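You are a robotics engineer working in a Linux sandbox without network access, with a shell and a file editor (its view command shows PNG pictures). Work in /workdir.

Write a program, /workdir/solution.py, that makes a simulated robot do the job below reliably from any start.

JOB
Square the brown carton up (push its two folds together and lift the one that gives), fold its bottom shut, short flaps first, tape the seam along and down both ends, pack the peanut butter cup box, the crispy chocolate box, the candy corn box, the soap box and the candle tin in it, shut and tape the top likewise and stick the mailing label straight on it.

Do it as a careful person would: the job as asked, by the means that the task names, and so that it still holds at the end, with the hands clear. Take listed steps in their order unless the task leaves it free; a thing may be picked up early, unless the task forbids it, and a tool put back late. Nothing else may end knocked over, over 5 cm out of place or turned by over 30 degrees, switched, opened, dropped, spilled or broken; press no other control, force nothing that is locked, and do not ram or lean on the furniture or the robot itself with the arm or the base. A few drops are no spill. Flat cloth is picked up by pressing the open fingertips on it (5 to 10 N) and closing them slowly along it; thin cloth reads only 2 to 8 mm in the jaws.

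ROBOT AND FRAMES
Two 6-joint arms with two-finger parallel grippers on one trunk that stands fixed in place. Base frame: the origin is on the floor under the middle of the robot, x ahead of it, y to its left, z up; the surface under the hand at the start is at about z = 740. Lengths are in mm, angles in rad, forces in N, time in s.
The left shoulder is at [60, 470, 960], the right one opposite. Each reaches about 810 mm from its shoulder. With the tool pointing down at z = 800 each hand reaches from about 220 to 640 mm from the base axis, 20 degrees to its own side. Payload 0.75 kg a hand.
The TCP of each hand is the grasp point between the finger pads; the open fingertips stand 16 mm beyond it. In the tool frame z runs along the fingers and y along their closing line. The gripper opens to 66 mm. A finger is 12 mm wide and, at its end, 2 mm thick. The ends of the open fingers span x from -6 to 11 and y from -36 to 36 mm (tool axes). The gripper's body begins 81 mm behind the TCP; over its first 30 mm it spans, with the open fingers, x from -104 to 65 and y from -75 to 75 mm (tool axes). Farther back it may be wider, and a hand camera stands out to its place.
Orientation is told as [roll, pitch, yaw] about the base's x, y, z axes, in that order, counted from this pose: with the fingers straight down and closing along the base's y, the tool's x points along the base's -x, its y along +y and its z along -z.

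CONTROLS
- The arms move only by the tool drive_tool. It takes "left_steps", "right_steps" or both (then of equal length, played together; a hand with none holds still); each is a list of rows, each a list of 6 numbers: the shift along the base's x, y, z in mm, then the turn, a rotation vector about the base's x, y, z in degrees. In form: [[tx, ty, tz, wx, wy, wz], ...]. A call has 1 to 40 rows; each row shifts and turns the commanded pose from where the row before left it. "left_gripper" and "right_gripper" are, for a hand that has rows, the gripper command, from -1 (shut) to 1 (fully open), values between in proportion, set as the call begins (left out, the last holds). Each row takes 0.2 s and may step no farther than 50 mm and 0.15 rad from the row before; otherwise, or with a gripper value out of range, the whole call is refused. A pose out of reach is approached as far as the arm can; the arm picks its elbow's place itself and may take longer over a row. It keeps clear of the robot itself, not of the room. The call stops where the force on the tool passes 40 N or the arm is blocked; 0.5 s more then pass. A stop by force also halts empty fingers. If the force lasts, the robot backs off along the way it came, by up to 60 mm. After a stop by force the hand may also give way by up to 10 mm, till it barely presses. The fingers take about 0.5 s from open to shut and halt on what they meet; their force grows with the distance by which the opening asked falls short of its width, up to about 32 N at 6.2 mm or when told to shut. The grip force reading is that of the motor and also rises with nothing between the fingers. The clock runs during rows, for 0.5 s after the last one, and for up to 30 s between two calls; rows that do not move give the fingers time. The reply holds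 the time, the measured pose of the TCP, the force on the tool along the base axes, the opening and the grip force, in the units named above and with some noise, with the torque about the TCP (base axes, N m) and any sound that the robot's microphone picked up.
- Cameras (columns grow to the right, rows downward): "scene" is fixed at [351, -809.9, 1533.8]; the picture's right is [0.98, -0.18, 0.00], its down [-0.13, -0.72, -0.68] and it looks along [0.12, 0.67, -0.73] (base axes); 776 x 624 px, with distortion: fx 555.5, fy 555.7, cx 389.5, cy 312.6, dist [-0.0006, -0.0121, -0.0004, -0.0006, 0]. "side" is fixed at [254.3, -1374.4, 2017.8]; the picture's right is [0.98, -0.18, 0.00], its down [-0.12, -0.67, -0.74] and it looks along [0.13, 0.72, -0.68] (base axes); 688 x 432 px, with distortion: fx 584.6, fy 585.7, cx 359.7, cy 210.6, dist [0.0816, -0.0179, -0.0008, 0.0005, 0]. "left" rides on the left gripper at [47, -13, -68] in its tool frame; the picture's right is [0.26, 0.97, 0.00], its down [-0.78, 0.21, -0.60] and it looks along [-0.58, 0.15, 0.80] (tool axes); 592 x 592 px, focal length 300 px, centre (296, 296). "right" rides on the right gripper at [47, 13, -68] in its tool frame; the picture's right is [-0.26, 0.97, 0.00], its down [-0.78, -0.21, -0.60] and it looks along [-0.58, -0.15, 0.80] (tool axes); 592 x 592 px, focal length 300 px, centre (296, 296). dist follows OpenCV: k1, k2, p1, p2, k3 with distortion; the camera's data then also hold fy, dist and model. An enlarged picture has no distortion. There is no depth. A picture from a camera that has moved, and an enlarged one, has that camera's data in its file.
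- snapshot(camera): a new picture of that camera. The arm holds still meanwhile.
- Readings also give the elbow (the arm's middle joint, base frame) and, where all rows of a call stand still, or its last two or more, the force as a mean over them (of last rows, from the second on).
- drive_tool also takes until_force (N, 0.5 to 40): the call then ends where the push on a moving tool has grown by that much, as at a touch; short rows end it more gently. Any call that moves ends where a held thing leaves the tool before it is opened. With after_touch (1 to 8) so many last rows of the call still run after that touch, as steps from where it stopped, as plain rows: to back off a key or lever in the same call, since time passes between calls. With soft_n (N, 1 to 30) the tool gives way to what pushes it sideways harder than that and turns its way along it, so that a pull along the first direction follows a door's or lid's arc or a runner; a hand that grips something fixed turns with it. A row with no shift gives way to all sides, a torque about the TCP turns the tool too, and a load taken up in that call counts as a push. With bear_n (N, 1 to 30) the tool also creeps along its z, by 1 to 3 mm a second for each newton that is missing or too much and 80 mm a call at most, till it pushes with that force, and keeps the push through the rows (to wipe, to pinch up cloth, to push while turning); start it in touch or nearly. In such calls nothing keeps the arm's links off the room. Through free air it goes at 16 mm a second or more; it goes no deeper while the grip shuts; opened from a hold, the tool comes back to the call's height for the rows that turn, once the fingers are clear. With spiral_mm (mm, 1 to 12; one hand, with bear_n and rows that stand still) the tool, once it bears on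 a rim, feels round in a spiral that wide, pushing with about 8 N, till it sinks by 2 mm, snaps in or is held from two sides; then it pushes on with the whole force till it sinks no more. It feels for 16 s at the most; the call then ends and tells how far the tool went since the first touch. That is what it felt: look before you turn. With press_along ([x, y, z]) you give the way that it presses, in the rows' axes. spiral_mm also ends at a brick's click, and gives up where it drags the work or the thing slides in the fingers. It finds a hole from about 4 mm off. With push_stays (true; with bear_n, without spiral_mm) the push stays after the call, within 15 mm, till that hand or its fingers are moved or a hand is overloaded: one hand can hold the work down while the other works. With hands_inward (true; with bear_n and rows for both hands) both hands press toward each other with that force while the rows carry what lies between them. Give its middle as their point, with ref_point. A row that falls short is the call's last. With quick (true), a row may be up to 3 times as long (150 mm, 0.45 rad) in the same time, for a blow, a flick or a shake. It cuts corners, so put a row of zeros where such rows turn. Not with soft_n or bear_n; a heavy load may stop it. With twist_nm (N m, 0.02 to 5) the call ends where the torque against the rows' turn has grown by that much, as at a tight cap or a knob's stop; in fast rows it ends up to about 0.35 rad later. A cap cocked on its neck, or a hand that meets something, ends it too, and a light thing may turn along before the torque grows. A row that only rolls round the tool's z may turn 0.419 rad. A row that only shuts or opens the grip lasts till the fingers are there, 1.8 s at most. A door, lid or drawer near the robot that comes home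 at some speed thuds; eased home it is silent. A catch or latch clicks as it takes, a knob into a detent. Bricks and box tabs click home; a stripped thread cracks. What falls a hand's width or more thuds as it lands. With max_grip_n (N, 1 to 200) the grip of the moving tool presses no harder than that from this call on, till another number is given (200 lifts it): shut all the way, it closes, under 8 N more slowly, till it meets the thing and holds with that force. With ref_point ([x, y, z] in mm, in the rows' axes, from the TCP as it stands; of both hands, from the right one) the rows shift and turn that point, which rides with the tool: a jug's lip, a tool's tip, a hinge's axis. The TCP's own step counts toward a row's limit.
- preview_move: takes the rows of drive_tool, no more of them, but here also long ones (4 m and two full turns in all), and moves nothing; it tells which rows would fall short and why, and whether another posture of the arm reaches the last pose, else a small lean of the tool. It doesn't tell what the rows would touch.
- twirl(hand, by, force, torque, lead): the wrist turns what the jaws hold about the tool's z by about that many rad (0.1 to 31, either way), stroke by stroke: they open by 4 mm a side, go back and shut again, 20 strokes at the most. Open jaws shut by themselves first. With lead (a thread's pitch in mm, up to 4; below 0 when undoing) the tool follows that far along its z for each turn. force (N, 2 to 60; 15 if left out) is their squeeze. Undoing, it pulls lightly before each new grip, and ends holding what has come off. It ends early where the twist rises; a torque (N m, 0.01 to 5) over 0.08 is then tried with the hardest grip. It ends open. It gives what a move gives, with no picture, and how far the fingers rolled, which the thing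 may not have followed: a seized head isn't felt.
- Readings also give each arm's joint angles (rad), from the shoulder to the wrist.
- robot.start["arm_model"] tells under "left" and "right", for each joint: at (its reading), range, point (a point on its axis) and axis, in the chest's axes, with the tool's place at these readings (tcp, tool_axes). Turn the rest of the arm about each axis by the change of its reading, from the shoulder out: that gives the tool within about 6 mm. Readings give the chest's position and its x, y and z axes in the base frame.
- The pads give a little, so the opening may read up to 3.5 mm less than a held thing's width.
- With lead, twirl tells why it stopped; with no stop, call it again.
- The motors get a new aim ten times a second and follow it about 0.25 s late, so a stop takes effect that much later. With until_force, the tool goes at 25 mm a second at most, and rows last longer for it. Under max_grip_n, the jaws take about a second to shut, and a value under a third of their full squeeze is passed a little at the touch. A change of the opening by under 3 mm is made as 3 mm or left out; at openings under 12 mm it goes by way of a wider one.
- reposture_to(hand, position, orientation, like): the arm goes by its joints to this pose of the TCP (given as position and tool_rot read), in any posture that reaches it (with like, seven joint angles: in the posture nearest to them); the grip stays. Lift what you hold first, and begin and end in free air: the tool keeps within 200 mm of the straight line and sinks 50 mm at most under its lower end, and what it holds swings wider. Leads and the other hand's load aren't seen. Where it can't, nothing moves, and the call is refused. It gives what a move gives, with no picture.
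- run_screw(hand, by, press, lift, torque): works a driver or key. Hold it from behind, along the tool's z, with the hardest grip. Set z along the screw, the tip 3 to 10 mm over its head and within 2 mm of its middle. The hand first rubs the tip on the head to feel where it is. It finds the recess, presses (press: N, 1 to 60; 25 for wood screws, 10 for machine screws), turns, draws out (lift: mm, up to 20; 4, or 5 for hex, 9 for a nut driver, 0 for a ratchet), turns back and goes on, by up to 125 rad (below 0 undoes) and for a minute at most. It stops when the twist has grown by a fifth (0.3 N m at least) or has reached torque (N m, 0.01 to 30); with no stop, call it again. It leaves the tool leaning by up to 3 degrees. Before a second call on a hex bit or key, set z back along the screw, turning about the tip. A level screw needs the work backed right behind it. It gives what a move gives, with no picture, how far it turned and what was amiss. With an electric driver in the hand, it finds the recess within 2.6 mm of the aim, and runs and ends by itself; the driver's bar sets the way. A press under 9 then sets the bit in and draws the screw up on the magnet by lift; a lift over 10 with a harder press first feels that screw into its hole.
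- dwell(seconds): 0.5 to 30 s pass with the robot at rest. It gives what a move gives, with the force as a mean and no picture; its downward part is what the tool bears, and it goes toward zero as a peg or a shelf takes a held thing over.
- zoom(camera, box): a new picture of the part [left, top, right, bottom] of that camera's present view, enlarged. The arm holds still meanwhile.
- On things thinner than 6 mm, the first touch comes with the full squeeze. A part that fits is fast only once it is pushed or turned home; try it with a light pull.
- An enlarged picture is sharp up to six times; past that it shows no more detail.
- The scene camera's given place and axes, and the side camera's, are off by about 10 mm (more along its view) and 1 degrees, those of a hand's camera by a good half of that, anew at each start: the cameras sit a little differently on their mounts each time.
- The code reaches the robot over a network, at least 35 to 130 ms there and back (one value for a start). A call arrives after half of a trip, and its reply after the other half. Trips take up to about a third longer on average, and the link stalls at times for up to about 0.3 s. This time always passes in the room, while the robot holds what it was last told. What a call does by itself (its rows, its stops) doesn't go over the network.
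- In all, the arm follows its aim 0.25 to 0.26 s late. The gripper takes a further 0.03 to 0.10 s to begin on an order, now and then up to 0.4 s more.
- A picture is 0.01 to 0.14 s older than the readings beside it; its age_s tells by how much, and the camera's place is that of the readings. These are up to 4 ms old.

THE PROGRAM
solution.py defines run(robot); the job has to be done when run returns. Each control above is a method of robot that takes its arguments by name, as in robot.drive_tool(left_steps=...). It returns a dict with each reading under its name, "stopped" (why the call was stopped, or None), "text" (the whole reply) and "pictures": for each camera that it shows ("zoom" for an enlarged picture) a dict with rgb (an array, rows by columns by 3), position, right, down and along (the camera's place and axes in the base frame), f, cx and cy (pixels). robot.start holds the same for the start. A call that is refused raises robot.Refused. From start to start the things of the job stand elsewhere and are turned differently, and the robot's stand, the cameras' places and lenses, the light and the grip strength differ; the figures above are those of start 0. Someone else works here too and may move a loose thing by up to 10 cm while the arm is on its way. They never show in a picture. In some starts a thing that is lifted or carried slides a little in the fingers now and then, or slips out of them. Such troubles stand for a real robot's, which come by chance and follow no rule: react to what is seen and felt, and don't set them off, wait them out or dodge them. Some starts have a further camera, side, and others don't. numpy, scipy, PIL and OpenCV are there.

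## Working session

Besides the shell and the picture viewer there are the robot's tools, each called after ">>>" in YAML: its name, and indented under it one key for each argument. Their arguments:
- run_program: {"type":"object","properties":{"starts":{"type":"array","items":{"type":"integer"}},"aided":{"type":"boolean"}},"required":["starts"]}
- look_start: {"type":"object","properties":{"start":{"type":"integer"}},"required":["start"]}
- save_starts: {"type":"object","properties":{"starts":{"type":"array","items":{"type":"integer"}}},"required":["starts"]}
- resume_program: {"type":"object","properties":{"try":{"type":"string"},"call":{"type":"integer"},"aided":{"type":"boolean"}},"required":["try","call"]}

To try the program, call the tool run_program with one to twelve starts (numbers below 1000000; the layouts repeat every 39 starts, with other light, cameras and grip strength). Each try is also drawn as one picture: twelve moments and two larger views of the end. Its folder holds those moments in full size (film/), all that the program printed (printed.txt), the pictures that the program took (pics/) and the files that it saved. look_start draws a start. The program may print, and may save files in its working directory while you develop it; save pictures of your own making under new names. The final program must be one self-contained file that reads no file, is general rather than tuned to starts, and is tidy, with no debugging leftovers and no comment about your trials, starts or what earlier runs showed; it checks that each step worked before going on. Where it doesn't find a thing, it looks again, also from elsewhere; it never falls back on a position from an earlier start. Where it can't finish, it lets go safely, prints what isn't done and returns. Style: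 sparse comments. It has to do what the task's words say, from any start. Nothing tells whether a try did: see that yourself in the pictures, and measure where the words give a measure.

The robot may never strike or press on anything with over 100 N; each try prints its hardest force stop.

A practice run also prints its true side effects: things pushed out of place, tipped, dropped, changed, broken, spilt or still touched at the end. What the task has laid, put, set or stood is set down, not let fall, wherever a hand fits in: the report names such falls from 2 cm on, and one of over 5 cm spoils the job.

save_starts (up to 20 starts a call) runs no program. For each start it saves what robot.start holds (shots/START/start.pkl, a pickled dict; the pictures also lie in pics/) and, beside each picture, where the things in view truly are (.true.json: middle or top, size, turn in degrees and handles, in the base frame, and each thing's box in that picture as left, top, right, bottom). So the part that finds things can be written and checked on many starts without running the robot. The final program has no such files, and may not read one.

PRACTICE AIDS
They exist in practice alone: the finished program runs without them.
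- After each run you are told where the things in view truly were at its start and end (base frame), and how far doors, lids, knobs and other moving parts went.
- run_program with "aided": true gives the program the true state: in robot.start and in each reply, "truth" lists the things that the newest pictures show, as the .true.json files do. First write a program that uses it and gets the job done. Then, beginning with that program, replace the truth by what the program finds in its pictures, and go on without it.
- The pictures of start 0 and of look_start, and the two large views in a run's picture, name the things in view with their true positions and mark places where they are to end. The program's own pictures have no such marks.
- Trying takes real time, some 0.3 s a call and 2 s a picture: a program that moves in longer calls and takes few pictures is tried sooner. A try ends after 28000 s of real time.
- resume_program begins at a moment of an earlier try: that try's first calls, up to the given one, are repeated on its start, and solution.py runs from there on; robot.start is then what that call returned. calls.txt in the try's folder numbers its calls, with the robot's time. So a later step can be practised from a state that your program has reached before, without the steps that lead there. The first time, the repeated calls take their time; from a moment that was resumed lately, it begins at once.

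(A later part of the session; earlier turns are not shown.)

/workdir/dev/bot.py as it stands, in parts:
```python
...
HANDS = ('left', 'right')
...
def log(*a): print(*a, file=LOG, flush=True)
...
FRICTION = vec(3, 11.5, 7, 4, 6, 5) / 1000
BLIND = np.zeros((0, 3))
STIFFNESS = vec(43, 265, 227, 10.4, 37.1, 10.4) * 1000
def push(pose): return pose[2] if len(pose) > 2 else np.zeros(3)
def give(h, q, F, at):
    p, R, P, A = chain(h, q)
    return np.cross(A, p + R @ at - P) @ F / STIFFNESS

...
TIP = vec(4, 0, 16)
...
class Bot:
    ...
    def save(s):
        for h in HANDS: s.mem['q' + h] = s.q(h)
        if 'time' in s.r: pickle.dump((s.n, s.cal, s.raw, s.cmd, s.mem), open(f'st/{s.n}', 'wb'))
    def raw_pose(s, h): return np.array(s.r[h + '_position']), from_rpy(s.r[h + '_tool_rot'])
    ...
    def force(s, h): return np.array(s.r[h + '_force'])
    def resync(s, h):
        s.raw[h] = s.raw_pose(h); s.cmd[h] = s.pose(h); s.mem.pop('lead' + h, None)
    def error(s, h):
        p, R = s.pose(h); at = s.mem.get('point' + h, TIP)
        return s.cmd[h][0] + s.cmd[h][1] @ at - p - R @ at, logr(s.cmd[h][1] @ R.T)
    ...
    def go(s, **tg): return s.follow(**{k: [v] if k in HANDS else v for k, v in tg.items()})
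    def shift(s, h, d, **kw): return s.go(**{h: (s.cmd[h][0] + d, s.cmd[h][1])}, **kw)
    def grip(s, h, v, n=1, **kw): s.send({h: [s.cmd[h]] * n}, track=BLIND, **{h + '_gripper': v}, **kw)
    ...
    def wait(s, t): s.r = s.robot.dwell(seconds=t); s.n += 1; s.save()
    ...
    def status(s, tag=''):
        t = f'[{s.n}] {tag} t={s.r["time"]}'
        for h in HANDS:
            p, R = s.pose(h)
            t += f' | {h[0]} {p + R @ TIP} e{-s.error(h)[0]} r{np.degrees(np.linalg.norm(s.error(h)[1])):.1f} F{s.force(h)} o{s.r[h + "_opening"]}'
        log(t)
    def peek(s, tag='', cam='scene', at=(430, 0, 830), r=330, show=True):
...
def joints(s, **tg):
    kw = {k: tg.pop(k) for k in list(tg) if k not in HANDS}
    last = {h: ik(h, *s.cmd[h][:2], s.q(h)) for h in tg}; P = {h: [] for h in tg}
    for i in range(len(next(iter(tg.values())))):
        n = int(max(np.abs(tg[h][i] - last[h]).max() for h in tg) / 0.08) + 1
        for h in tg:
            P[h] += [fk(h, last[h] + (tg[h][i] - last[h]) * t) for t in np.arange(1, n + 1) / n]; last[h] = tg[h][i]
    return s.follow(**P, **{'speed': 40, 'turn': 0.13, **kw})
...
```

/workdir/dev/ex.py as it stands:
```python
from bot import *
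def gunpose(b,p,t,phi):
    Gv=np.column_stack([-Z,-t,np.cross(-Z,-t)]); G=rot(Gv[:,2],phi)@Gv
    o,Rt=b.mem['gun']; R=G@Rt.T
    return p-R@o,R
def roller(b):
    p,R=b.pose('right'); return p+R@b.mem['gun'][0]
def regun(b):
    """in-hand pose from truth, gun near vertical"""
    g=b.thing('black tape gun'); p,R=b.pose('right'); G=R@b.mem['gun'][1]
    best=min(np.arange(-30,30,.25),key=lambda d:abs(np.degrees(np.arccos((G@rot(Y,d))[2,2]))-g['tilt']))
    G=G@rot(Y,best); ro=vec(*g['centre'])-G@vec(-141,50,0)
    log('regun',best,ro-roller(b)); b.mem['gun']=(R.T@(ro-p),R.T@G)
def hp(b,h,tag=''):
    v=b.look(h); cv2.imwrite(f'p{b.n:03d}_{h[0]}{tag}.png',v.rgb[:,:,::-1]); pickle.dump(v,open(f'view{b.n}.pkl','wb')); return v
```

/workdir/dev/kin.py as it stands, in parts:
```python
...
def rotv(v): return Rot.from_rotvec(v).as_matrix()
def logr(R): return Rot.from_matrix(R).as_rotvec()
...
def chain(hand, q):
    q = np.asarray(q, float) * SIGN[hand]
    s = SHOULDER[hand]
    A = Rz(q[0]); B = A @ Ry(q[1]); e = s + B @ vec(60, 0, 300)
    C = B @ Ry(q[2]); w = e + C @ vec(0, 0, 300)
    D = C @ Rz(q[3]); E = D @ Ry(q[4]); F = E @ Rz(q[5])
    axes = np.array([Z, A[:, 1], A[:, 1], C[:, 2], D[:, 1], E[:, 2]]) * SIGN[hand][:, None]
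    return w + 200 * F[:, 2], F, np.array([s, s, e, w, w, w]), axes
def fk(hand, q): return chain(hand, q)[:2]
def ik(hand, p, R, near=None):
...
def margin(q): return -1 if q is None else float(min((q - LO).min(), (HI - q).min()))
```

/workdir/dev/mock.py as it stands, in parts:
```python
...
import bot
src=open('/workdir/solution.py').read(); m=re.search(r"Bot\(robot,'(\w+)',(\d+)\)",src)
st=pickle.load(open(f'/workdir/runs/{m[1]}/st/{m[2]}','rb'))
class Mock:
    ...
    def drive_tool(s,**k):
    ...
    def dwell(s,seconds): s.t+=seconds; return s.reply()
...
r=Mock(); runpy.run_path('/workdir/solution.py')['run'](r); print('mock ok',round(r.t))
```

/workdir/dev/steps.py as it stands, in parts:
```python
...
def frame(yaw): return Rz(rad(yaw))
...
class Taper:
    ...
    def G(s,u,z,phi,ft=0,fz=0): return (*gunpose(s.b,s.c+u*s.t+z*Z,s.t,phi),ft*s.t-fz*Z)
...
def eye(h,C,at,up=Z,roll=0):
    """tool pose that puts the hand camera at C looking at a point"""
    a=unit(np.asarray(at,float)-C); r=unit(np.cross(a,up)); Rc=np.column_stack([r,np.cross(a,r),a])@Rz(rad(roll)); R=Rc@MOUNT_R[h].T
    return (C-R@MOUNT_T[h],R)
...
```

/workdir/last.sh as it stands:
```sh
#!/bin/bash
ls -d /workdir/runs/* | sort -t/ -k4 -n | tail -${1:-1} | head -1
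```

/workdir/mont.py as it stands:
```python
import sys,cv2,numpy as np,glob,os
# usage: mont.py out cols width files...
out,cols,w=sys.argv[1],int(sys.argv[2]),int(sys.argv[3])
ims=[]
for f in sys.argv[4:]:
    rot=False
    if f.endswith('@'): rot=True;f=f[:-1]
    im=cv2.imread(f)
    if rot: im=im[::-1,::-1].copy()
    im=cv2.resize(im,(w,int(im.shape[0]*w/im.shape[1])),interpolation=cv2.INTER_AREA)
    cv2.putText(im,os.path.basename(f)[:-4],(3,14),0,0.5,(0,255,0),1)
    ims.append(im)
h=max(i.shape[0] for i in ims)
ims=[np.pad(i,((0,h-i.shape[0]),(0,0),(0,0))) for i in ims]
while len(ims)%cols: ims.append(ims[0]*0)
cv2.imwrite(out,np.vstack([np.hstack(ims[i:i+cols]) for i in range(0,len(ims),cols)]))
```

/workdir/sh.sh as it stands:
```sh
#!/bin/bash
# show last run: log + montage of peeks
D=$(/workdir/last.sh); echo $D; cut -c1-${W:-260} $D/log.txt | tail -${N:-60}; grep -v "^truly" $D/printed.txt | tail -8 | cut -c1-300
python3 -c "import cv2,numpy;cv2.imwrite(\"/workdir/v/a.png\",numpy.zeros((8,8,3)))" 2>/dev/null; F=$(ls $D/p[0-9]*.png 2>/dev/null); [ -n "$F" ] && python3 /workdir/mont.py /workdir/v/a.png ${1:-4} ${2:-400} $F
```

View /workdir/v/a.png

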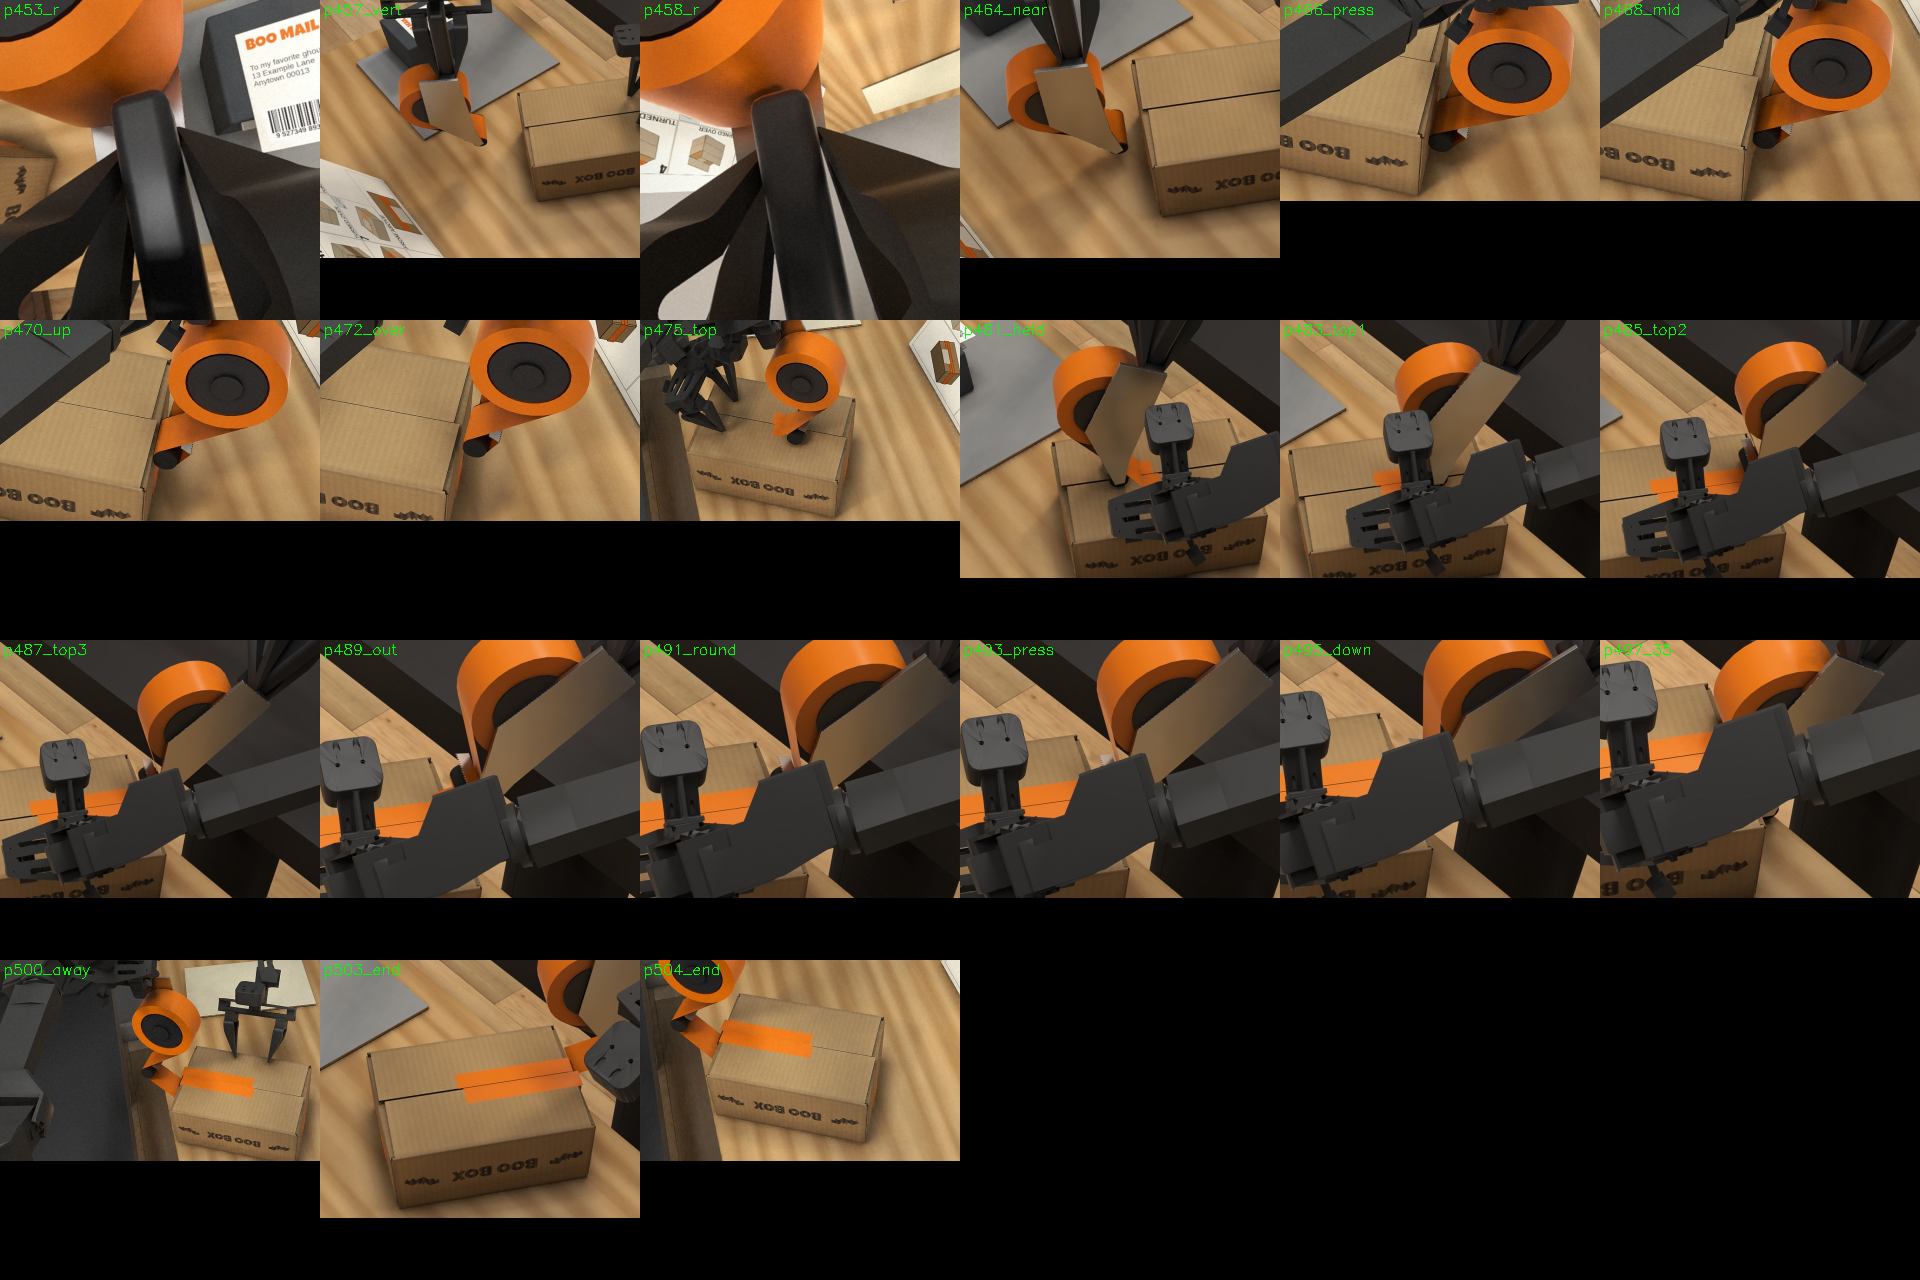

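```bash
cd /workdir; ls runs/048_start16 | head -50; sed -n '465,470p' runs/048_start16/calls.txt | cut -c1-600; grep -l bear_n runs/*/solution.py
```

```text
calls.txt
film
film.png
log.txt
p453_r.png
p457_vert.png
p458_r.png
p464_near.png
p466_press.png
p468_mid.png
p470_up.png
p472_over.png
p475_top.png
p481_held.png
p483_top1.png
p485_top2.png
p487_top3.png
p489_out.png
p491_round.png
p493_press.png
p495_down.png
p497_35.png
p500_away.png
p503_end.png
p504_end.png
pics
printed.txt
solution.py
st
view453.pkl
view458.pkl
465 861.8 s drive_tool
466 861.9 s zoom
467 863.8 s drive_tool
468 863.9 s zoom
469 866.0 s drive_tool
470 866.1 s zoom
```

```bash
cd /workdir
cat > dev/ctl.py <<'E'
from steps import *
import bot
class Bot2(Bot):
    """explicit command and trim, contact force from joint deflection"""
    def __init__(s, robot, run=None, call=0):
        Bot.__init__(s, robot, run, call); s.rec = open('rec.pkl', 'ab')
        if 'trim' not in s.mem:
            s.mem['trim'] = {h: np.zeros(3) for h in HANDS}
            if run:
                W = {h: [] for h in HANDS}
                for i in range(4):
                    s.r = robot.dwell(seconds=1); s.n += 1
                    for h in HANDS: W[h].append(np.r_[s.r[h + '_force'], np.array(s.r[h + '_ft_torque']) * 1000])
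                for h in HANDS:
                    w = np.mean(W[h], 0); q = s.q(h); p, R, P, A = chain(h, q)
                    s.raw[h] = fk(h, q - (np.cross(A, p - P) @ w[:3] + A @ w[3:]) / STIFFNESS)
                    log(h, 'spread', np.std(W[h], 0))
    def point(s, h): return s.mem.get('point' + h, TIP)
    def felt(s, h):
        q = ik(h, *s.raw_pose(h), s.q(h)); d = q - ik(h, *s.raw[h], q) + s.mem.get('lead' + h, np.zeros(6)) * 0.7
        q = q + s.cal[h][:6]
        if s.mem.get('load' + h): d = d + give(h, q, s.mem['load' + h][0] * Z, s.mem['load' + h][1])
        A = give(h, q, np.eye(3), s.point(h)) if False else np.column_stack([give(h, q, e, s.point(h)) for e in np.eye(3)])
        return np.linalg.lstsq(A / FRICTION[:, None], d / FRICTION, rcond=None)[0]
    def send(s, paths, track=BLIND, **kw):
        args = {}; ends = {}; trim = s.mem['trim']
        for h, path in paths.items():
            rows = []; p0, Ra = s.raw[h]; q = ik(h, *s.cmd[h][:2], s.q(h)); at = s.point(h)
            now = s.q(h) + s.cal[h][:6]; lead = s.mem.get('lead' + h, np.zeros(6))
            for pose in path:
                p, R = pose[:2]
                q = ik(h, p + trim[h], R, q)
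                if margin(q) < 0: raise RuntimeError(f'{h} cannot reach {p} {R[:,2]} {q}')
                moves = np.abs(q - now) > 0.002
                lead = np.where(moves, FRICTION * np.sign(q - now), lead); now = np.where(moves, q, now)
                extra = give(h, q, push(pose), at)
                if s.mem.get('load' + h): extra += give(h, q, s.mem['load' + h][0] * Z, s.mem['load' + h][1])
                p, R = fk(h, q + extra + lead - s.cal[h][:6])
                row = np.r_[(p - p0).round(1), np.degrees(logr(R @ Ra.T)).round(2)]
                row /= max(1, np.linalg.norm(row[:3]) / 49.5, np.linalg.norm(row[3:]) / 8.5)
                rows.append(row.tolist()); p0, Ra = p0 + row[:3], rotv(np.radians(row[3:])) @ Ra
            args[h + '_steps'] = rows; ends[h] = (p0, Ra); s.mem['lead' + h] = lead
        s.r = s.robot.drive_tool(**args, **kw); s.n += 1
        for h, path in paths.items():
            s.cmd[h] = path[-1]; s.raw[h] = ends[h]
            A = np.reshape(track[h] if isinstance(track, dict) else track, (-1, 3)); trim[h] = trim[h] + 0.7 * A.T @ (A @ s.error(h)[0])
            pickle.dump(dict(n=s.n, h=h, q=ik(h, *s.raw_pose(h), s.q(h)), qc=ik(h, *s.raw[h], s.q(h)), lead=s.mem['lead' + h], F=push(path[-1]), load=s.mem.get('load' + h), cal=s.cal[h], W=np.r_[s.r[h + '_force'], s.r[h + '_ft_torque']]), s.rec); s.rec.flush()
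        if s.r['stopped']:
            log('STOP', s.n, s.r['stopped'])
            for h in paths: s.resync(h)
        s.heard = s.r.get('heard', '')
        s.save()
        if s.r['stopped'] and 'until_force' not in kw: raise RuntimeError('stopped')
        return s.r
    def settle(s, *hands, tol=2.0, track=np.eye(3)):
        A = np.reshape(track, (-1, 3))
        for i in range(4):
            bad = [h for h in hands if np.linalg.norm(A @ s.error(h)[0]) > tol]
            if not bad: break
            for h in bad: s.mem['trim'][h] = s.mem['trim'][h] + 0.7 * A.T @ (A @ s.error(h)[0])
            s.send({h: [s.cmd[h]] for h in bad})
    def untrim(s, h): s.mem['trim'][h] = np.zeros(3)
class Taper2(Taper):
    def say(s, tag=''):
        b = s.b; d = roller(b) - s.c; G = b.pose('right')[1] @ b.mem['gun'][1]; K = np.array([s.t, s.n, Z])
        log(f'[{b.n}] {tag} t,n,z', K @ d, 'phi %.1f' % np.degrees(np.arctan2(-G[:, 0] @ s.t, -G[2, 0])), 'felt', K @ b.felt('right'), 'read', K @ b.force('right'), 'trim', K @ b.mem['trim']['right'], b.r['right_opening'], b.heard)
    def roll(s, *way, speed=5, tag='', **kw):
        Taper.roll(s, *way, speed=speed, **kw); s.say(tag)
E
cat > solution.py <<'E'
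import sys; sys.path.insert(0,'/workdir/dev')
from ctl import *
def run(robot):
    b=Bot2(robot,'048_start16',456); b.watch=['black tape gun','C']; b.heard=''
    T=Taper2(b,(398,-17),60.8); G,st,n,t,c,roll=T.G,T.st,T.n,T.t,T.c,T.roll
    top=845; z=top+12.5
    b.mem['pointright']=b.mem['gun'][0]
    # free air: load model
    b.mem['way']=(-200,top-20,5,0,0)
    roll((-200,top+60,5,0,0),speed=15,track=BLIND); roll((-200,top+60,45,0,0),speed=15,track=BLIND); roll((-200,top+60,25,0,0),speed=15,track=BLIND); roll((-200,top+60,-10,0,0),speed=15,track=BLIND)
    roll((-160,top-66,-8,0,0),speed=12,track=BLIND); b.settle('right'); T.say('near')
    roll((-136,top-66,-8,2,0),track=[n,Z],tag='2N')
    roll((-136,top-45,-8,2,0),track=[n,Z])
    roll((-136,top-45,-8,3.5,0),track=[n,Z],tag='3.5N')
    roll((-136,top-25,-8,3.5,0),track=[n,Z]); b.peek('a',at=roller(b),r=100,cam='side',show=False)
    roll((-136,top-25,-8,5,0),track=[n,Z],tag='5N')
    roll((-136,top-5,-8,5,0),track=[n,Z]); b.peek('a',at=roller(b),r=100,cam='side',show=False)
    roll((-136,top-5,-8,0,0),(-160,top-5,-8,0,0),track=[n,Z],tag='off'); roll((-200,top+30,-8,0,0),speed=12,track=BLIND); b.peek('a',at=c-123*t+820*Z,r=130,cam='side');  b.peek('a',at=c-123*t+820*Z,r=130); b.wait(.5)
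E
sed -i 's/Bot\\(robot/Bot2?\\(robot/' dev/mock.py; python3 dev/mock.py
```

```text
Traceback (most recent call last):
  File "/workdir/dev/mock.py", line 45, in <module>
    r=Mock(); runpy.run_path('/workdir/solution.py')['run'](r); print('mock ok',round(r.t))
              ~~~~~~~~~~~~~~~~~~~~~~~~~~~~~~~~~~~~~~~~~~~~~^^^
  File "/workdir/solution.py", line 10, in run
    roll((-200,top+60,5,0,0),speed=15,track=BLIND); roll((-200,top+60,45,0,0),speed=15,track=BLIND); roll((-200,top+60,25,0,0),speed=15,track=BLIND); roll((-200,top+60,-10,0,0),speed=15,track=BLIND)
                                                                                                                                                      ~~~~^^^^^^^^^^^^^^^^^^^^^^^^^^^^^^^^^^^^^^^^^^^^
  File "/workdir/dev/ctl.py", line 68, in roll
    Taper.roll(s, *way, speed=speed, **kw); s.say(tag)
    ~~~~~~~~~~^^^^^^^^^^^^^^^^^^^^^^^^^^^^
  File "/workdir/dev/steps.py", line 89, in roll
    return b.follow(right=P,**{'track':[s.n],**kw})
           ~~~~~~~~^^^^^^^^^^^^^^^^^^^^^^^^^^^^^^^^
  File "/workdir/dev/bot.py", line 121, in follow
    s.send({h: v[i:i + 40] for h, v in paths.items()}, **kw)
    ~~~~~~^^^^^^^^^^^^^^^^^^^^^^^^^^^^^^^^^^^^^^^^^^^^^^^^^^
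  File "/workdir/dev/ctl.py", line 33, in send
    if margin(q) < 0: raise RuntimeError(f'{h} cannot reach {p} {R[:,2]} {q}')
                      ^^^^^^^^^^^^^^^^^^^^^^^^^^^^^^^^^^^^^^^^^^^^^^^^^^^^^^^^
RuntimeError: right cannot reach [ 608.3 -119.7 1092.6] [ 0.3  0.6 -0.8] None
```

```bash
cd /workdir; sed -i 's/roll((-200,top+60,-10,0,0),speed=15,track=BLIND)/roll((-175,top+10,-8,0,0),speed=15,track=BLIND)/; s/roll((-200,top+30,-8,0,0),speed=12/roll((-190,top+30,0,0,0),speed=12/' solution.py; python3 dev/mock.py
```

```text
mock ok 41
```

>>> resume_program:
  try: "048_start16"
  call: 456
  aided: false

```text
start 16: the program crashed; ended at 880 s after 9 calls; force stops 0; side effects: parcel gun is still touched; parcel back top is still touched; parcel front top is still touched; picture: runs/049_start16/film.png
truly, at the start (base frame, mm): brown carton middle [439.0, 75.0, 742.0], turned -90.0 degrees; peanut butter cup box middle [611.0, 437.0, 760.0], turned -6.0 degrees; brown carton inside top [394.0, 75.0, 828.0], turned -90.0 degrees; crispy chocolate box middle [601.0, 345.0, 759.0], turned -4.0 degrees; candy corn box middle [477.0, 452.0, 761.0], turned -9.0 degrees; soap box middle [472.0, 359.0, 761.0], turned -6.0 degrees; candle tin middle [384.0, 408.0, 764.0], turned -96.0 degrees; mailing label middle [464.0, -469.0, 821.0], turned -90.0 degrees; brown carton back bottom flap middle [345.0, -95.0, 752.0], turned to 0.0 degrees (shut 90.0, open 0.0); brown carton front bottom flap middle [345.0, 75.0, 742.0], turned to 0.0 degrees (shut 90.0, open 0.0); brown carton left bottom flap middle [349.0, 110.0, 749.0], turned to 0.0 degrees (shut 90.0, open 0.0); brown carton back wall middle [439.0, -95.0, 752.0], turned to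 178.0 degrees (shut 90.0, open 0.0); brown carton right bottom flap middle [349.0, -130.0, 745.0], turned to -0.0 degrees (shut 90.0, open 0.0); brown carton left wall middle [439.0, 110.0, 749.0], turned to 2.0 degrees (shut 90.0, open 0.0); brown carton right wall middle [439.0, -130.0, 745.0], turned to 2.0 degrees (shut 90.0, open 0.0); brown carton back top flap middle [533.0, -95.0, 752.0], turned to 0.0 degrees (shut 90.0, open 0.0)
truly, at the end (base frame, mm): brown carton middle [358.0, -94.0, 792.0], turned 150.0 degrees; mailing label middle [464.0, -469.0, 821.0], turned -90.0 degrees; brown carton right top flap middle [330.0, 23.0, 839.0], turned to 89.7 degrees (shut 90.0, open 0.0); black tape gun middle [601.0, -140.0, 882.0], turned -165.0 degrees; brown carton right wall middle [292.0, 43.0, 792.0], turned to 87.8 degrees (shut 90.0, open 0.0); brown carton back top flap middle [417.0, 23.0, 843.0], turned to 89.9 degrees (shut 90.0, open 0.0); brown carton front top flap middle [379.0, -56.0, 844.0], turned to 89.0 degrees (shut 90.0, open 0.0); brown carton back wall middle [438.0, 60.0, 792.0], turned to 92.2 degrees (shut 90.0, open 0.0); brown carton left top flap middle [466.0, -57.0, 839.0], turned to 90.2 degrees (shut 90.0, open 0.0); brown carton left wall middle [504.0, -77.0, 792.0], turned to 87.8 degrees (shut 90.0, open 0.0); carton leaflet middle [829.0, -10.0, 873.0], turned -90.0 degrees; tool board middle [459.0, -395.0, 743.0], turned -90.0 degrees; label feeder middle [490.0, -469.0, 783.0], turned -90.0 degrees; treat board middle [512.0, 403.0, 743.0], turned -96.0 degrees
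truly, parts that move: brown carton back bottom flap turns from 90 (shut) to 0 (open) degrees: 0 at the start, 0 to 0 on the way, 0 at the end; brown carton front bottom flap turns from 90 (shut) to 0 (open) degrees: 0 at the start, 0 to 0 on the way, 0 at the end; brown carton left bottom flap turns from 90 (shut) to 0 (open) degrees: 0 at the start, 0 to 0 on the way, 0 at the end; brown carton back wall turns from 90 (shut) to 0 (open) degrees: 178 at the start, 92.2 to 178 on the way, 92.2 at the end; brown carton right bottom flap turns from 90 (shut) to 0 (open) degrees: -0 at the start, -0 to -0 on the way, -0 at the end; brown carton left wall turns from 90 (shut) to 0 (open) degrees: 2 at the start, 2 to 87.8 on the way, 87.8 at the end; brown carton right wall turns from 90 (shut) to 0 (open) degrees: 2 at the start, 2 to 87.8 on the way, 87.8 at the end; brown carton back top flap turns from 90 (shut) to 0 (open) degrees: 0 at the start, 0 to 90 on the way, 89.9 at the end
Traceback (most recent call last):
  File "solution.py", line 11, in run
    roll((-160,top-66,-8,0,0),speed=12,track=BLIND); b.settle('right'); T.say('near')
    ~~~~^^^^^^^^^^^^^^^^^^^^^^^^^^^^^^^^^^^^^^^^^^^
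  File "/workdir/dev/ctl.py", line 68, in roll
    Taper.roll(s, *way, speed=speed, **kw); s.say(tag)
    ~~~~~~~~~~^^^^^^^^^^^^^^^^^^^^^^^^^^^^
  File "/workdir/dev/steps.py", line 89, in roll
    return b.follow(right=P,**{'track':[s.n],**kw})
           ~~~~~~~~^^^^^^^^^^^^^^^^^^^^^^^^^^^^^^^^
  File "/workdir/dev/bot.py", line 121, in follow
    s.send({h: v[i:i + 40] for h, v in paths.items()}, **kw)
    ~~~~~~^^^^^^^^^^^^^^^^^^^^^^^^^^^^^^^^^^^^^^^^^^^^^^^^^^
  File "/workdir/dev/ctl.py", line 53, in send
    if s.r['stopped'] and 'until_force' not in kw: raise RuntimeError('stopped')
                                                   ^^^^^^^^^^^^^^^^^^^^^^^^^^^^^
RuntimeError: stopped
```

```bash
cd /workdir; W=230 ./sh.sh 4 400
```

```text
/workdir/runs/049_start16
[456] resumed t=854.1 | l [332.9  16.7 847.9] e[-3.7  0.1  2.9] r1.1 F[ 1.1 -0.6 10.7] o65.5 | r [ 601.  -104.3  998.8] e[ 0.9  0.1 -1.3] r0.3 F[ 8.6  4.6 -3.1] o21.8
left spread [ 0.5  0.6  0.2 14.8  7.1 10.9]
right spread [ 1.4  0.8  0.6 18.7  4.3  8.3]
[461]  t,n,z [-213.3   12.6  921.6] phi 7.1 felt [-0.2 -1.   2.7] read [ 5.  -7.8 -7.3] trim [0. 0. 0.] 21.8 
[462]  t,n,z [-225.7   15.4  935.6] phi 50.0 felt [-6.3  9.1 -2.7] read [-0.8  6.8 -4.4] trim [0. 0. 0.] 21.8 
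[463]  t,n,z [-223.5    7.7  926.6] phi 28.6 felt [-2.6  3.5 -0.1] read [ 2.3 -7.2 -7.4] trim [0. 0. 0.] 21.8 
[464]  t,n,z [-185.7   12.6  873.9] phi -6.5 felt [-0.2 -0.3  0.7] read [ 4.4 -5.4 -5.7] trim [0. 0. 0.] 21.8 
STOP 465 stopped in row 7 (right hand): the arm was blocked; the commanded pose is now the measured one
           ~~~~~~~~^^^^^^^^^^^^^^^^^^^^^^^^^^^^^^^^
  File "/workdir/dev/bot.py", line 121, in follow
    s.send({h: v[i:i + 40] for h, v in paths.items()}, **kw)
    ~~~~~~^^^^^^^^^^^^^^^^^^^^^^^^^^^^^^^^^^^^^^^^^^^^^^^^^^
  File "/workdir/dev/ctl.py", line 53, in send
    if s.r['stopped'] and 'until_force' not in kw: raise RuntimeError('stopped')
                                                   ^^^^^^^^^^^^^^^^^^^^^^^^^^^^^
RuntimeError: stopped
```

```bash
cd /workdir; cat > dev/rec.py <<'E'
import sys,pickle; sys.path.insert(0,'/workdir/dev'); import os; os.chdir('/tmp')
from bot import *
def load(run):
    f=open(f'/workdir/runs/{run}/rec.pkl','rb'); R=[]
    while True:
        try: R.append(pickle.load(f))
        except EOFError: return R
if __name__=='__main__':
    for r in load(sys.argv[1]):
        h=r['h']; q=r['q']; p,R,P,A=chain(h,q); w=r['W']; dr=(np.cross(A,p-P)@w[:3]+A@w[3:]*1000)/STIFFNESS
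        ld=give(h,q,r['load'][0]*Z,r['load'][1]) if r['load'] else 0*q
        print(r['n'],h[0],'q',q.round(2).tolist(),'\n   q-qc',(q-r['qc'])*1000,'read',dr*1000,'-load',-ld*1000,'-lead',-r['lead']*1000)
E
python3 dev/rec.py 049_start16
```

```text
461 r q [0.51, 0.72, 0.48, 0.26, 1.25, -0.56] 
   q-qc [ -4.8  17.1 -62.3 -23.7   5.1  12.9] read [12.7 12.2 14.1  2.3 60.4  7.8] -load [-0.  10.1  7.4 -8.2 14.   6.6] -lead [ -3.  -11.5   7.    4.   -6.   -5. ]
462 r q [0.92, 0.31, 1.43, -0.97, 0.59, 0.08] 
   q-qc [-23.4   9.6  -4.2 -22.3 -41.8   0.7] read [ 18.2  12.9   4.1  59.1 -18.7  24.7] -load [-0.   9.2  8.1 57.6  7.2 17.2] -lead [-3.  11.5 -7.   4.   6.  -5. ]
463 r q [0.71, 0.39, 1.11, -0.18, 0.78, -0.47] 
   q-qc [ -9.1 -13.3  -1.5  -9.  -21.7  -5.7] read [-9.  12.7 17.9 31.1 54.4 14.7] -load [-0.   9.7  8.2 26.9 17.1 12.8] -lead [  3.  -11.5   7.   -4.   -6.    5. ]
464 r q [0.43, 0.81, 0.49, 0.47, 1.27, -0.56] 
   q-qc [  0.   -2.5 -38.7 -42.7  -6.2  23.6] read [ 19.6  11.4  11.8 -23.   47.1  -2.4] -load [ -0.   10.    7.  -27.6  10.6   2.2] -lead [  3.  -11.5   7.   -4.   -6.   -5. ]
465 r q [0.45, 0.79, 0.94, 0.55, 0.98, -0.73] 
   q-qc [-10.6  79.5  -7.7 -35.6  -5.9  33.1] read [ 16.6  10.7  13.2 -32.4  39.    1.3] -load [ -0.    9.8   6.8 -28.2   6.7   0.8] -lead [-3.  11.5 -7.  -4.   6.   5. ]
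```

```bash
cd /workdir; python3 - <<'E'
s=open('dev/ctl.py').read()
a=s.index("            if run:\n                W ="); e=s.index("    def point(s, h)")
s=s[:a]+s[e:]
s=s.replace("s.rec = open('rec.pkl', 'ab')","s.rec = open('rec.pkl', 'ab'); s.heard = ''")
open('dev/ctl.py','w').write(s)
E
cat > solution.py <<'E'
import sys; sys.path.insert(0,'/workdir/dev')
from ctl import *
def run(robot):
    b=Bot2(robot,'048_start16',445); b.watch=['black tape gun','C']
    T=Taper2(b,(398,-17),60.8); G,st,n,t,c,roll=T.G,T.st,T.n,T.t,T.c,T.roll
    top=845; z=top+12.5
    ro=vec(598,-382,775); F=frame(-1)
    Rg=F@rot(Y,-38)@R0@Rz(np.pi); g=ro+F@vec(-184,33,-9)
    b.go(right=(g+Z*45,Rg),speed=10); b.status(); b.settle('right')
    b.go(right=(g,Rg),speed=8); b.settle('right'); b.status('down')
    b.grip('right',-1,5,max_grip_n=200); b.status('grip'); b.untrim('right')
    p,R=b.pose('right'); b.mem['gun']=(vec(132.1,34.4,133.7),Rot.from_matrix([[0.652,0,0.758],[0,-1,0],[0.758,0,-0.652]]).as_matrix()); b.mem['loadright']=(4.1,R.T@vec(60,15,0))
    b.shift('right',vec(0,0,140),speed=10); b.status('lift')
    b.joints(right=[ik('right',*G(-200,top-20,5)[:2])],turn=.07); T.say('vert')
    b.mem['pointright']=b.mem['gun'][0]
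    b.mem['way']=(-200,top-20,5,0,0)
    roll((-200,top+40,5,0,0),speed=15,track=BLIND); roll((-200,top+40,45,0,0),speed=15,track=BLIND); roll((-200,top+40,25,0,0),speed=15,track=BLIND); roll((-175,top-10,-8,0,0),speed=15,track=BLIND)
    roll((-160,top-66,-8,0,0),speed=12,track=BLIND); b.settle('right'); T.say('near')
    roll((-136,top-66,-8,2,0),track=[n,Z],tag='2N')
    roll((-136,top-45,-8,2,0),track=[n,Z])
    roll((-136,top-45,-8,3.5,0),track=[n,Z],tag='3.5N')
    roll((-136,top-25,-8,3.5,0),track=[n,Z]); b.peek('a',at=roller(b),r=100,cam='side',show=False)
    roll((-136,top-25,-8,5,0),track=[n,Z],tag='5N')
    roll((-136,top-5,-8,5,0),track=[n,Z]); b.peek('a',at=roller(b),r=100,cam='side',show=False)
    roll((-136,top-5,-8,0,0),(-160,top-5,-8,0,0),track=[n,Z],tag='off'); roll((-190,top+30,0,0,0),speed=12,track=BLIND); b.peek('a',at=c-123*t+820*Z,r=130,cam='side');  b.peek('a',at=c-123*t+820*Z,r=130); b.wait(.5)
E
python3 dev/mock.py
```

```text
mock ok 60
```

>>> resume_program:
  try: "048_start16"
  call: 445
  aided: true

```text
start 16: the program ran to its end; ended at 888 s after 29 calls; force stops 0; side effects: parcel gun is still touched; parcel back top is still touched; parcel front top is still touched; picture: runs/050_start16/film.png
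truly, at the start (base frame, mm): brown carton middle [439.0, 75.0, 742.0], turned -90.0 degrees; peanut butter cup box middle [611.0, 437.0, 760.0], turned -6.0 degrees; brown carton inside top [394.0, 75.0, 828.0], turned -90.0 degrees; crispy chocolate box middle [601.0, 345.0, 759.0], turned -4.0 degrees; candy corn box middle [477.0, 452.0, 761.0], turned -9.0 degrees; soap box middle [472.0, 359.0, 761.0], turned -6.0 degrees; candle tin middle [384.0, 408.0, 764.0], turned -96.0 degrees; mailing label middle [464.0, -469.0, 821.0], turned -90.0 degrees; brown carton back bottom flap middle [345.0, -95.0, 752.0], turned to 0.0 degrees (shut 90.0, open 0.0); brown carton front bottom flap middle [345.0, 75.0, 742.0], turned to 0.0 degrees (shut 90.0, open 0.0); brown carton left bottom flap middle [349.0, 110.0, 749.0], turned to 0.0 degrees (shut 90.0, open 0.0); brown carton back wall middle [439.0, -95.0, 752.0], turned to 178.0 degrees (shut 90.0, open 0.0); brown carton right bottom flap middle [349.0, -130.0, 745.0], turned to -0.0 degrees (shut 90.0, open 0.0); brown carton left wall middle [439.0, 110.0, 749.0], turned to 2.0 degrees (shut 90.0, open 0.0); brown carton right wall middle [439.0, -130.0, 745.0], turned to 2.0 degrees (shut 90.0, open 0.0); brown carton back top flap middle [533.0, -95.0, 752.0], turned to 0.0 degrees (shut 90.0, open 0.0)
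truly, at the end (base frame, mm): brown carton middle [357.0, -94.0, 792.0], turned 150.0 degrees; mailing label middle [464.0, -469.0, 821.0], turned -90.0 degrees; brown carton right top flap middle [330.0, 23.0, 839.0], turned to 89.9 degrees (shut 90.0, open 0.0); black tape gun middle [610.0, -144.0, 1009.0], turned -132.0 degrees; brown carton right wall middle [291.0, 44.0, 792.0], turned to 87.8 degrees (shut 90.0, open 0.0); brown carton back top flap middle [416.0, 22.0, 843.0], turned to 90.2 degrees (shut 90.0, open 0.0); brown carton front top flap middle [378.0, -56.0, 843.0], turned to 89.6 degrees (shut 90.0, open 0.0); brown carton back wall middle [438.0, 60.0, 792.0], turned to 92.2 degrees (shut 90.0, open 0.0); brown carton left top flap middle [465.0, -57.0, 839.0], turned to 90.2 degrees (shut 90.0, open 0.0); brown carton left wall middle [503.0, -77.0, 792.0], turned to 87.8 degrees (shut 90.0, open 0.0); carton leaflet middle [829.0, -10.0, 873.0], turned -90.0 degrees; tool board middle [459.0, -395.0, 743.0], turned -90.0 degrees; treat board middle [512.0, 403.0, 743.0], turned -96.0 degrees
truly, parts that move: brown carton back bottom flap turns from 90 (shut) to 0 (open) degrees: 0 at the start, 0 to 0 on the way, 0 at the end; brown carton front bottom flap turns from 90 (shut) to 0 (open) degrees: 0 at the start, 0 to 0 on the way, 0 at the end; brown carton left bottom flap turns from 90 (shut) to 0 (open) degrees: 0 at the start, 0 to 0 on the way, 0 at the end; brown carton back wall turns from 90 (shut) to 0 (open) degrees: 178 at the start, 92.2 to 178 on the way, 92.2 at the end; brown carton right bottom flap turns from 90 (shut) to 0 (open) degrees: -0 at the start, -0 to -0 on the way, -0 at the end; brown carton left wall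 turns from 90 (shut) to 0 (open) degrees: 2 at the start, 2 to 87.8 on the way, 87.8 at the end; brown carton right wall turns from 90 (shut) to 0 (open) degrees: 2 at the start, 2 to 87.8 on the way, 87.8 at the end; brown carton back top flap turns from 90 (shut) to 0 (open) degrees: 0 at the start, 0 to 90.2 on the way, 90.2 at the end
```

```bash
cd /workdir; W=230 ./sh.sh 4 420; python3 dev/rec.py 050_start16 | sed -E 's/read \[[^]]*\]//' | head -30
```

```text
/workdir/runs/050_start16
[445] resumed t=832.1 | l [333.   16.7 848.3] e[-3.6  0.   3.3] r1.0 F[ 1.5 -1.   9.9] o65.2 | r [ 427.3 -348.4  858.6] e[-0.3 -2.4 -7.3] r1.4 F[ 2.   1.1 -1.4] o66.0
[446]  t=834.1 | l [333.   16.7 848.3] e[-3.6  0.   3.3] r1.0 F[ 0.7 -1.4  9.9] o65.2 | r [ 424.4 -348.4  794.9] e[-3.2 -2.3 -6. ] r0.8 F[ 0.4 -0.1  1.6] o66.0
[449] down t=837.7 | l [332.7  16.9 847.7] e[-3.9  0.3  2.7] r1.1 F[ 1.7 -2.8 10. ] o65.5 | r [ 426.1 -345.7  754.6] e[-1.5  0.3 -1.2] r1.0 F[-1.1 -1.5  2.6] o66.0
[450] grip t=839.3 | l [332.9  16.9 847.8] e[-3.7  0.3  2.8] r1.0 F[ 1.3 -2.3  9.5] o65.5 | r [ 426.5 -345.7  755.8] e[-1.1  0.4 -0. ] r1.3 F[-1.1 -0.4 -0.1] o22.0
[451] lift t=842.8 | l [332.9  16.9 847.8] e[-3.7  0.3  2.8] r1.0 F[ 1.1 -1.2  9.4] o65.5 | r [ 427.4 -347.5  889.2] e[-0.2 -1.5 -6.6] r1.5 F[ 0.4 -0.9 -7.4] o21.8
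[452] vert t,n,z [-195.4   -2.7  811. ] phi 4.0 felt [-0.8  1.8 -0.2] read [ 4.4 -7.1 -5.6] trim [0. 0. 0.] 21.8 
[453]  t,n,z [-196.6   -1.3  870.6] phi 4.0 felt [-0.2  1.  -0.8] read [ 3.4 -7.3 -7. ] trim [0. 0. 0.] 21.8 
[454]  t,n,z [-209.5   -2.7  875.8] phi 47.0 felt [-1.4  2.3  0.2] read [-2.4  5.3 -5.3] trim [0. 0. 0.] 21.8 
[455]  t,n,z [-205.2   -4.1  873.6] phi 25.6 felt [-0.1 -0.1  1.8] read [ 2.  -6.9 -5.4] trim [0. 0. 0.] 21.8 
[456]  t,n,z [-165.8    0.3  824.5] phi -10.0 felt [-0.5  1.4  0.8] read [ 5.6 -8.4 -5.8] trim [0. 0. 0.] 21.8 
[457]  t,n,z [-151.5   -0.3  760.6] phi -10.2 felt [-0.2  0.3  1.7] read [-6.   9.1 -5.7] trim [0. 0. 0.] 21.8 
[461] near t,n,z [-160.4   -0.6  772. ] phi -9.4 felt [-0.2  1.   0.1] read [-6.   8.7 -3.5] trim [-6.6 -1.2  8.9] 21.8 
[462] 2N t,n,z [-133.8    1.9  772.8] phi -10.2 felt [-3.2  2.5  1.7] read [-8.8  6.5 -4.7] trim [-6.6 -2.5 13.3] 22.0 
[463]  t,n,z [-130.8    0.9  797.3] phi -10.3 felt [-3.4  3.7  1.2] read [-4.5  1.4 -7.2] trim [-6.6 -3.2 15.1] 22.0 
[464] 3.5N t,n,z [-120.7    3.6  805.7] phi -11.9 felt [-4.5  2.8  3.4] read [-8.   4.3 -4.9] trim [-6.6 -5.7 11.1] 23.0 
[465]  t,n,z [-116.     1.8  820.9] phi -12.5 felt [-4.2  2.5  3.5] read [-5.7  1.6 -7.9] trim [-6.6 -7.  10.5] 23.0 
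[467] 5N t,n,z [-109.3    8.8  826.8] phi -13.8 felt [-5.5  3.4  3.8] read [-13.3  10.3  -4.5] trim [ -6.6 -13.2   5.7] 24.0 
[468]  t,n,z [-100.6    2.8  845.3] phi -14.0 felt [-5.1  4.1  3.1] read [-4.7 -0.  -7. ] trim [ -6.6 -15.1   2. ] 24.5 
[470] off t,n,z [-158.9  -14.   831.8] phi -9.6 felt [-0.1  0.6  0.9] read [ 5.6 -7.2 -7. ] trim [-6.6 -5.3  7.7] 22.0 
[471]  t,n,z [-190.9   -5.   865.4] phi -1.6 felt [-0.6  1.5  0.6] read [-4.2  7.3 -2.8] trim [-6.6 -5.3  7.7] 22.0 
      C [357.0, -94.0, 792.0] y150.0 t90, back T=90, back wall=92, black tape gun [610.0, -144.0, 1003.0] y-137.0 t88, front T=90, left T=90, left wall=88, right T=90, right wall=88
      C [357.0, -94.0, 792.0] y150.0 t90, back T=90, back wall=92, black tape gun [610.0, -144.0, 1003.0] y-136.0 t88, front T=90, left T=90, left wall=88, right T=90, right wall=88
446 r q [0.51, 0.25, 2.45, -2.01, 0.35, -0.7] 
   q-qc [-0.7  0.2  1.1 -2.8 -4.3  5.3]  -load [-0. -0. -0.  0. -0.  0.] -lead [ -0.  -11.5  -7.    4.   -6.   -5. ]
447 r q [0.51, 0.24, 2.43, -1.93, 0.34, -0.78] 
   q-qc [ -2.8  21.3  13.3  11.3   5.9 -10.7]  -load [-0. -0. -0.  0. -0.  0.] -lead [-3.  11.5  7.  -4.   6.   5. ]
448 r q [0.51, 0.24, 2.43, -1.94, 0.33, -0.78] 
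   q-qc [ -2.1  21.9  14.1 -13.5   3.7  11.4]  -load [-0. -0. -0.  0. -0.  0.] -lead [-3.  11.5  7.  -4.   6.   5. ]
449 r q [0.52, 0.41, 2.42, -2.3, 0.42, -0.38] 
   q-qc [-0.6  1.7 13.6  4.6 -3.8 -0.4]  -load [-0. -0. -0.  0. -0.  0.] -lead [ -3.  -11.5   7.    4.   -6.   -5. ]
450 r q [0.51, 0.41, 2.42, -2.3, 0.41, -0.4] 
   q-qc [ 2.  19.4 12.5  1.7 -2.2 -9.3]  -load [-0. -0. -0.  0. -0.  0.] -lead [ 3.  11.5  7.  -4.   6.   5. ]
451 r q [0.51, -0.05, 2.37, -0.97, 0.39, -1.83] 
   q-qc [ -2.3  33.7  18.8   9.6  -6.  -10.3]  -load [-0.   6.7  7.  22.5  5.5 -4.4] -lead [ 3.  11.5  7.  -4.  -6.   5. ]
452 r q [0.51, 0.63, 0.98, 0.34, 0.93, -0.69] 
   q-qc [-1.5 11.6 31.  -9.9 -1.6  0.3]  -load [ -0.    9.8   7.4 -10.9  11.5   5.4] -lead [ -3.  -11.5   7.   -4.   -6.   -5. ]
453 r q [0.51, 0.67, 0.71, 0.29, 1.15, -0.6] 
   q-qc [-1.2 12.8 29.  -4.5 -0.4  1.1]  -load [ -0.    9.9   7.3 -10.2  11.9   5.4] -lead [ -3.  -11.5   7.    4.   -6.   -5. ]
454 r q [0.94, 0.36, 1.49, -1.0, 0.6, 0.18] 
   q-qc [-5.  41.9 11.  13.5 -5.4 17.3]  -load [-0.   9.1  7.7 57.   4.2 16.7] -lead [-3.  11.5 -7.   4.  -6.  -5. ]
455 r q [0.72, 0.41, 1.2, -0.17, 0.74, -0.43] 
   q-qc [ 2.6 12.6 25.7 -0.7  1.8 19.8]  -load [-0.   9.5  8.  26.1 15.2 11.9] -lead [  3.  -11.5   7.   -4.   -6.    5. ]
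456 r q [0.43, 0.79, 0.69, 0.52, 1.19, -0.63] 
   q-qc [  2.3   5.8  42.1 -11.2  -9.9  -3.8]  -load [ -0.    9.8   6.8 -30.7   7.9   0.8] -lead [  3.  -11.5   7.   -4.   -6.   -5. ]
457 r q [0.45, 0.77, 0.95, 0.57, 1.0, -0.75] 
   q-qc [-4.6 58.1  0.2 -9.7 11.9  4.3]  -load [ -0.    9.7   6.8 -30.1   6.5   0.6] -lead [-3.  11.5 -7.  -4.   6.   5. ]
458 r q [0.45, 0.77, 0.9, 0.55, 1.04, -0.72] 
   q-qc [ 5.7 43.2 30.3 -9.6 -5.   1.3]  -load [ -0.    9.7   6.8 -29.9   6.9   0.7] -lead [ 3.  11.5  7.   4.  -6.  -5. ]
459 r q [0.45, 0.77, 0.86, 0.54, 1.06, -0.71] 
   q-qc [  6.6  32.5  21.7 -12.1  -0.3   4.6]  -load [ -0.    9.8   6.9 -30.    7.3   0.9] -lead [ 3.  11.5  7.   4.  -6.  -5. ]
460 r q [0.44, 0.77, 0.88, 0.55, 1.04, -0.73] 
   q-qc [  3.2  38.2   3.1 -12.7   8.3  10.1]  -load [ -0.    9.8   6.9 -29.9   7.2   1. ] -lead [ 3.  11.5 -7.   4.   6.   5. ]
```

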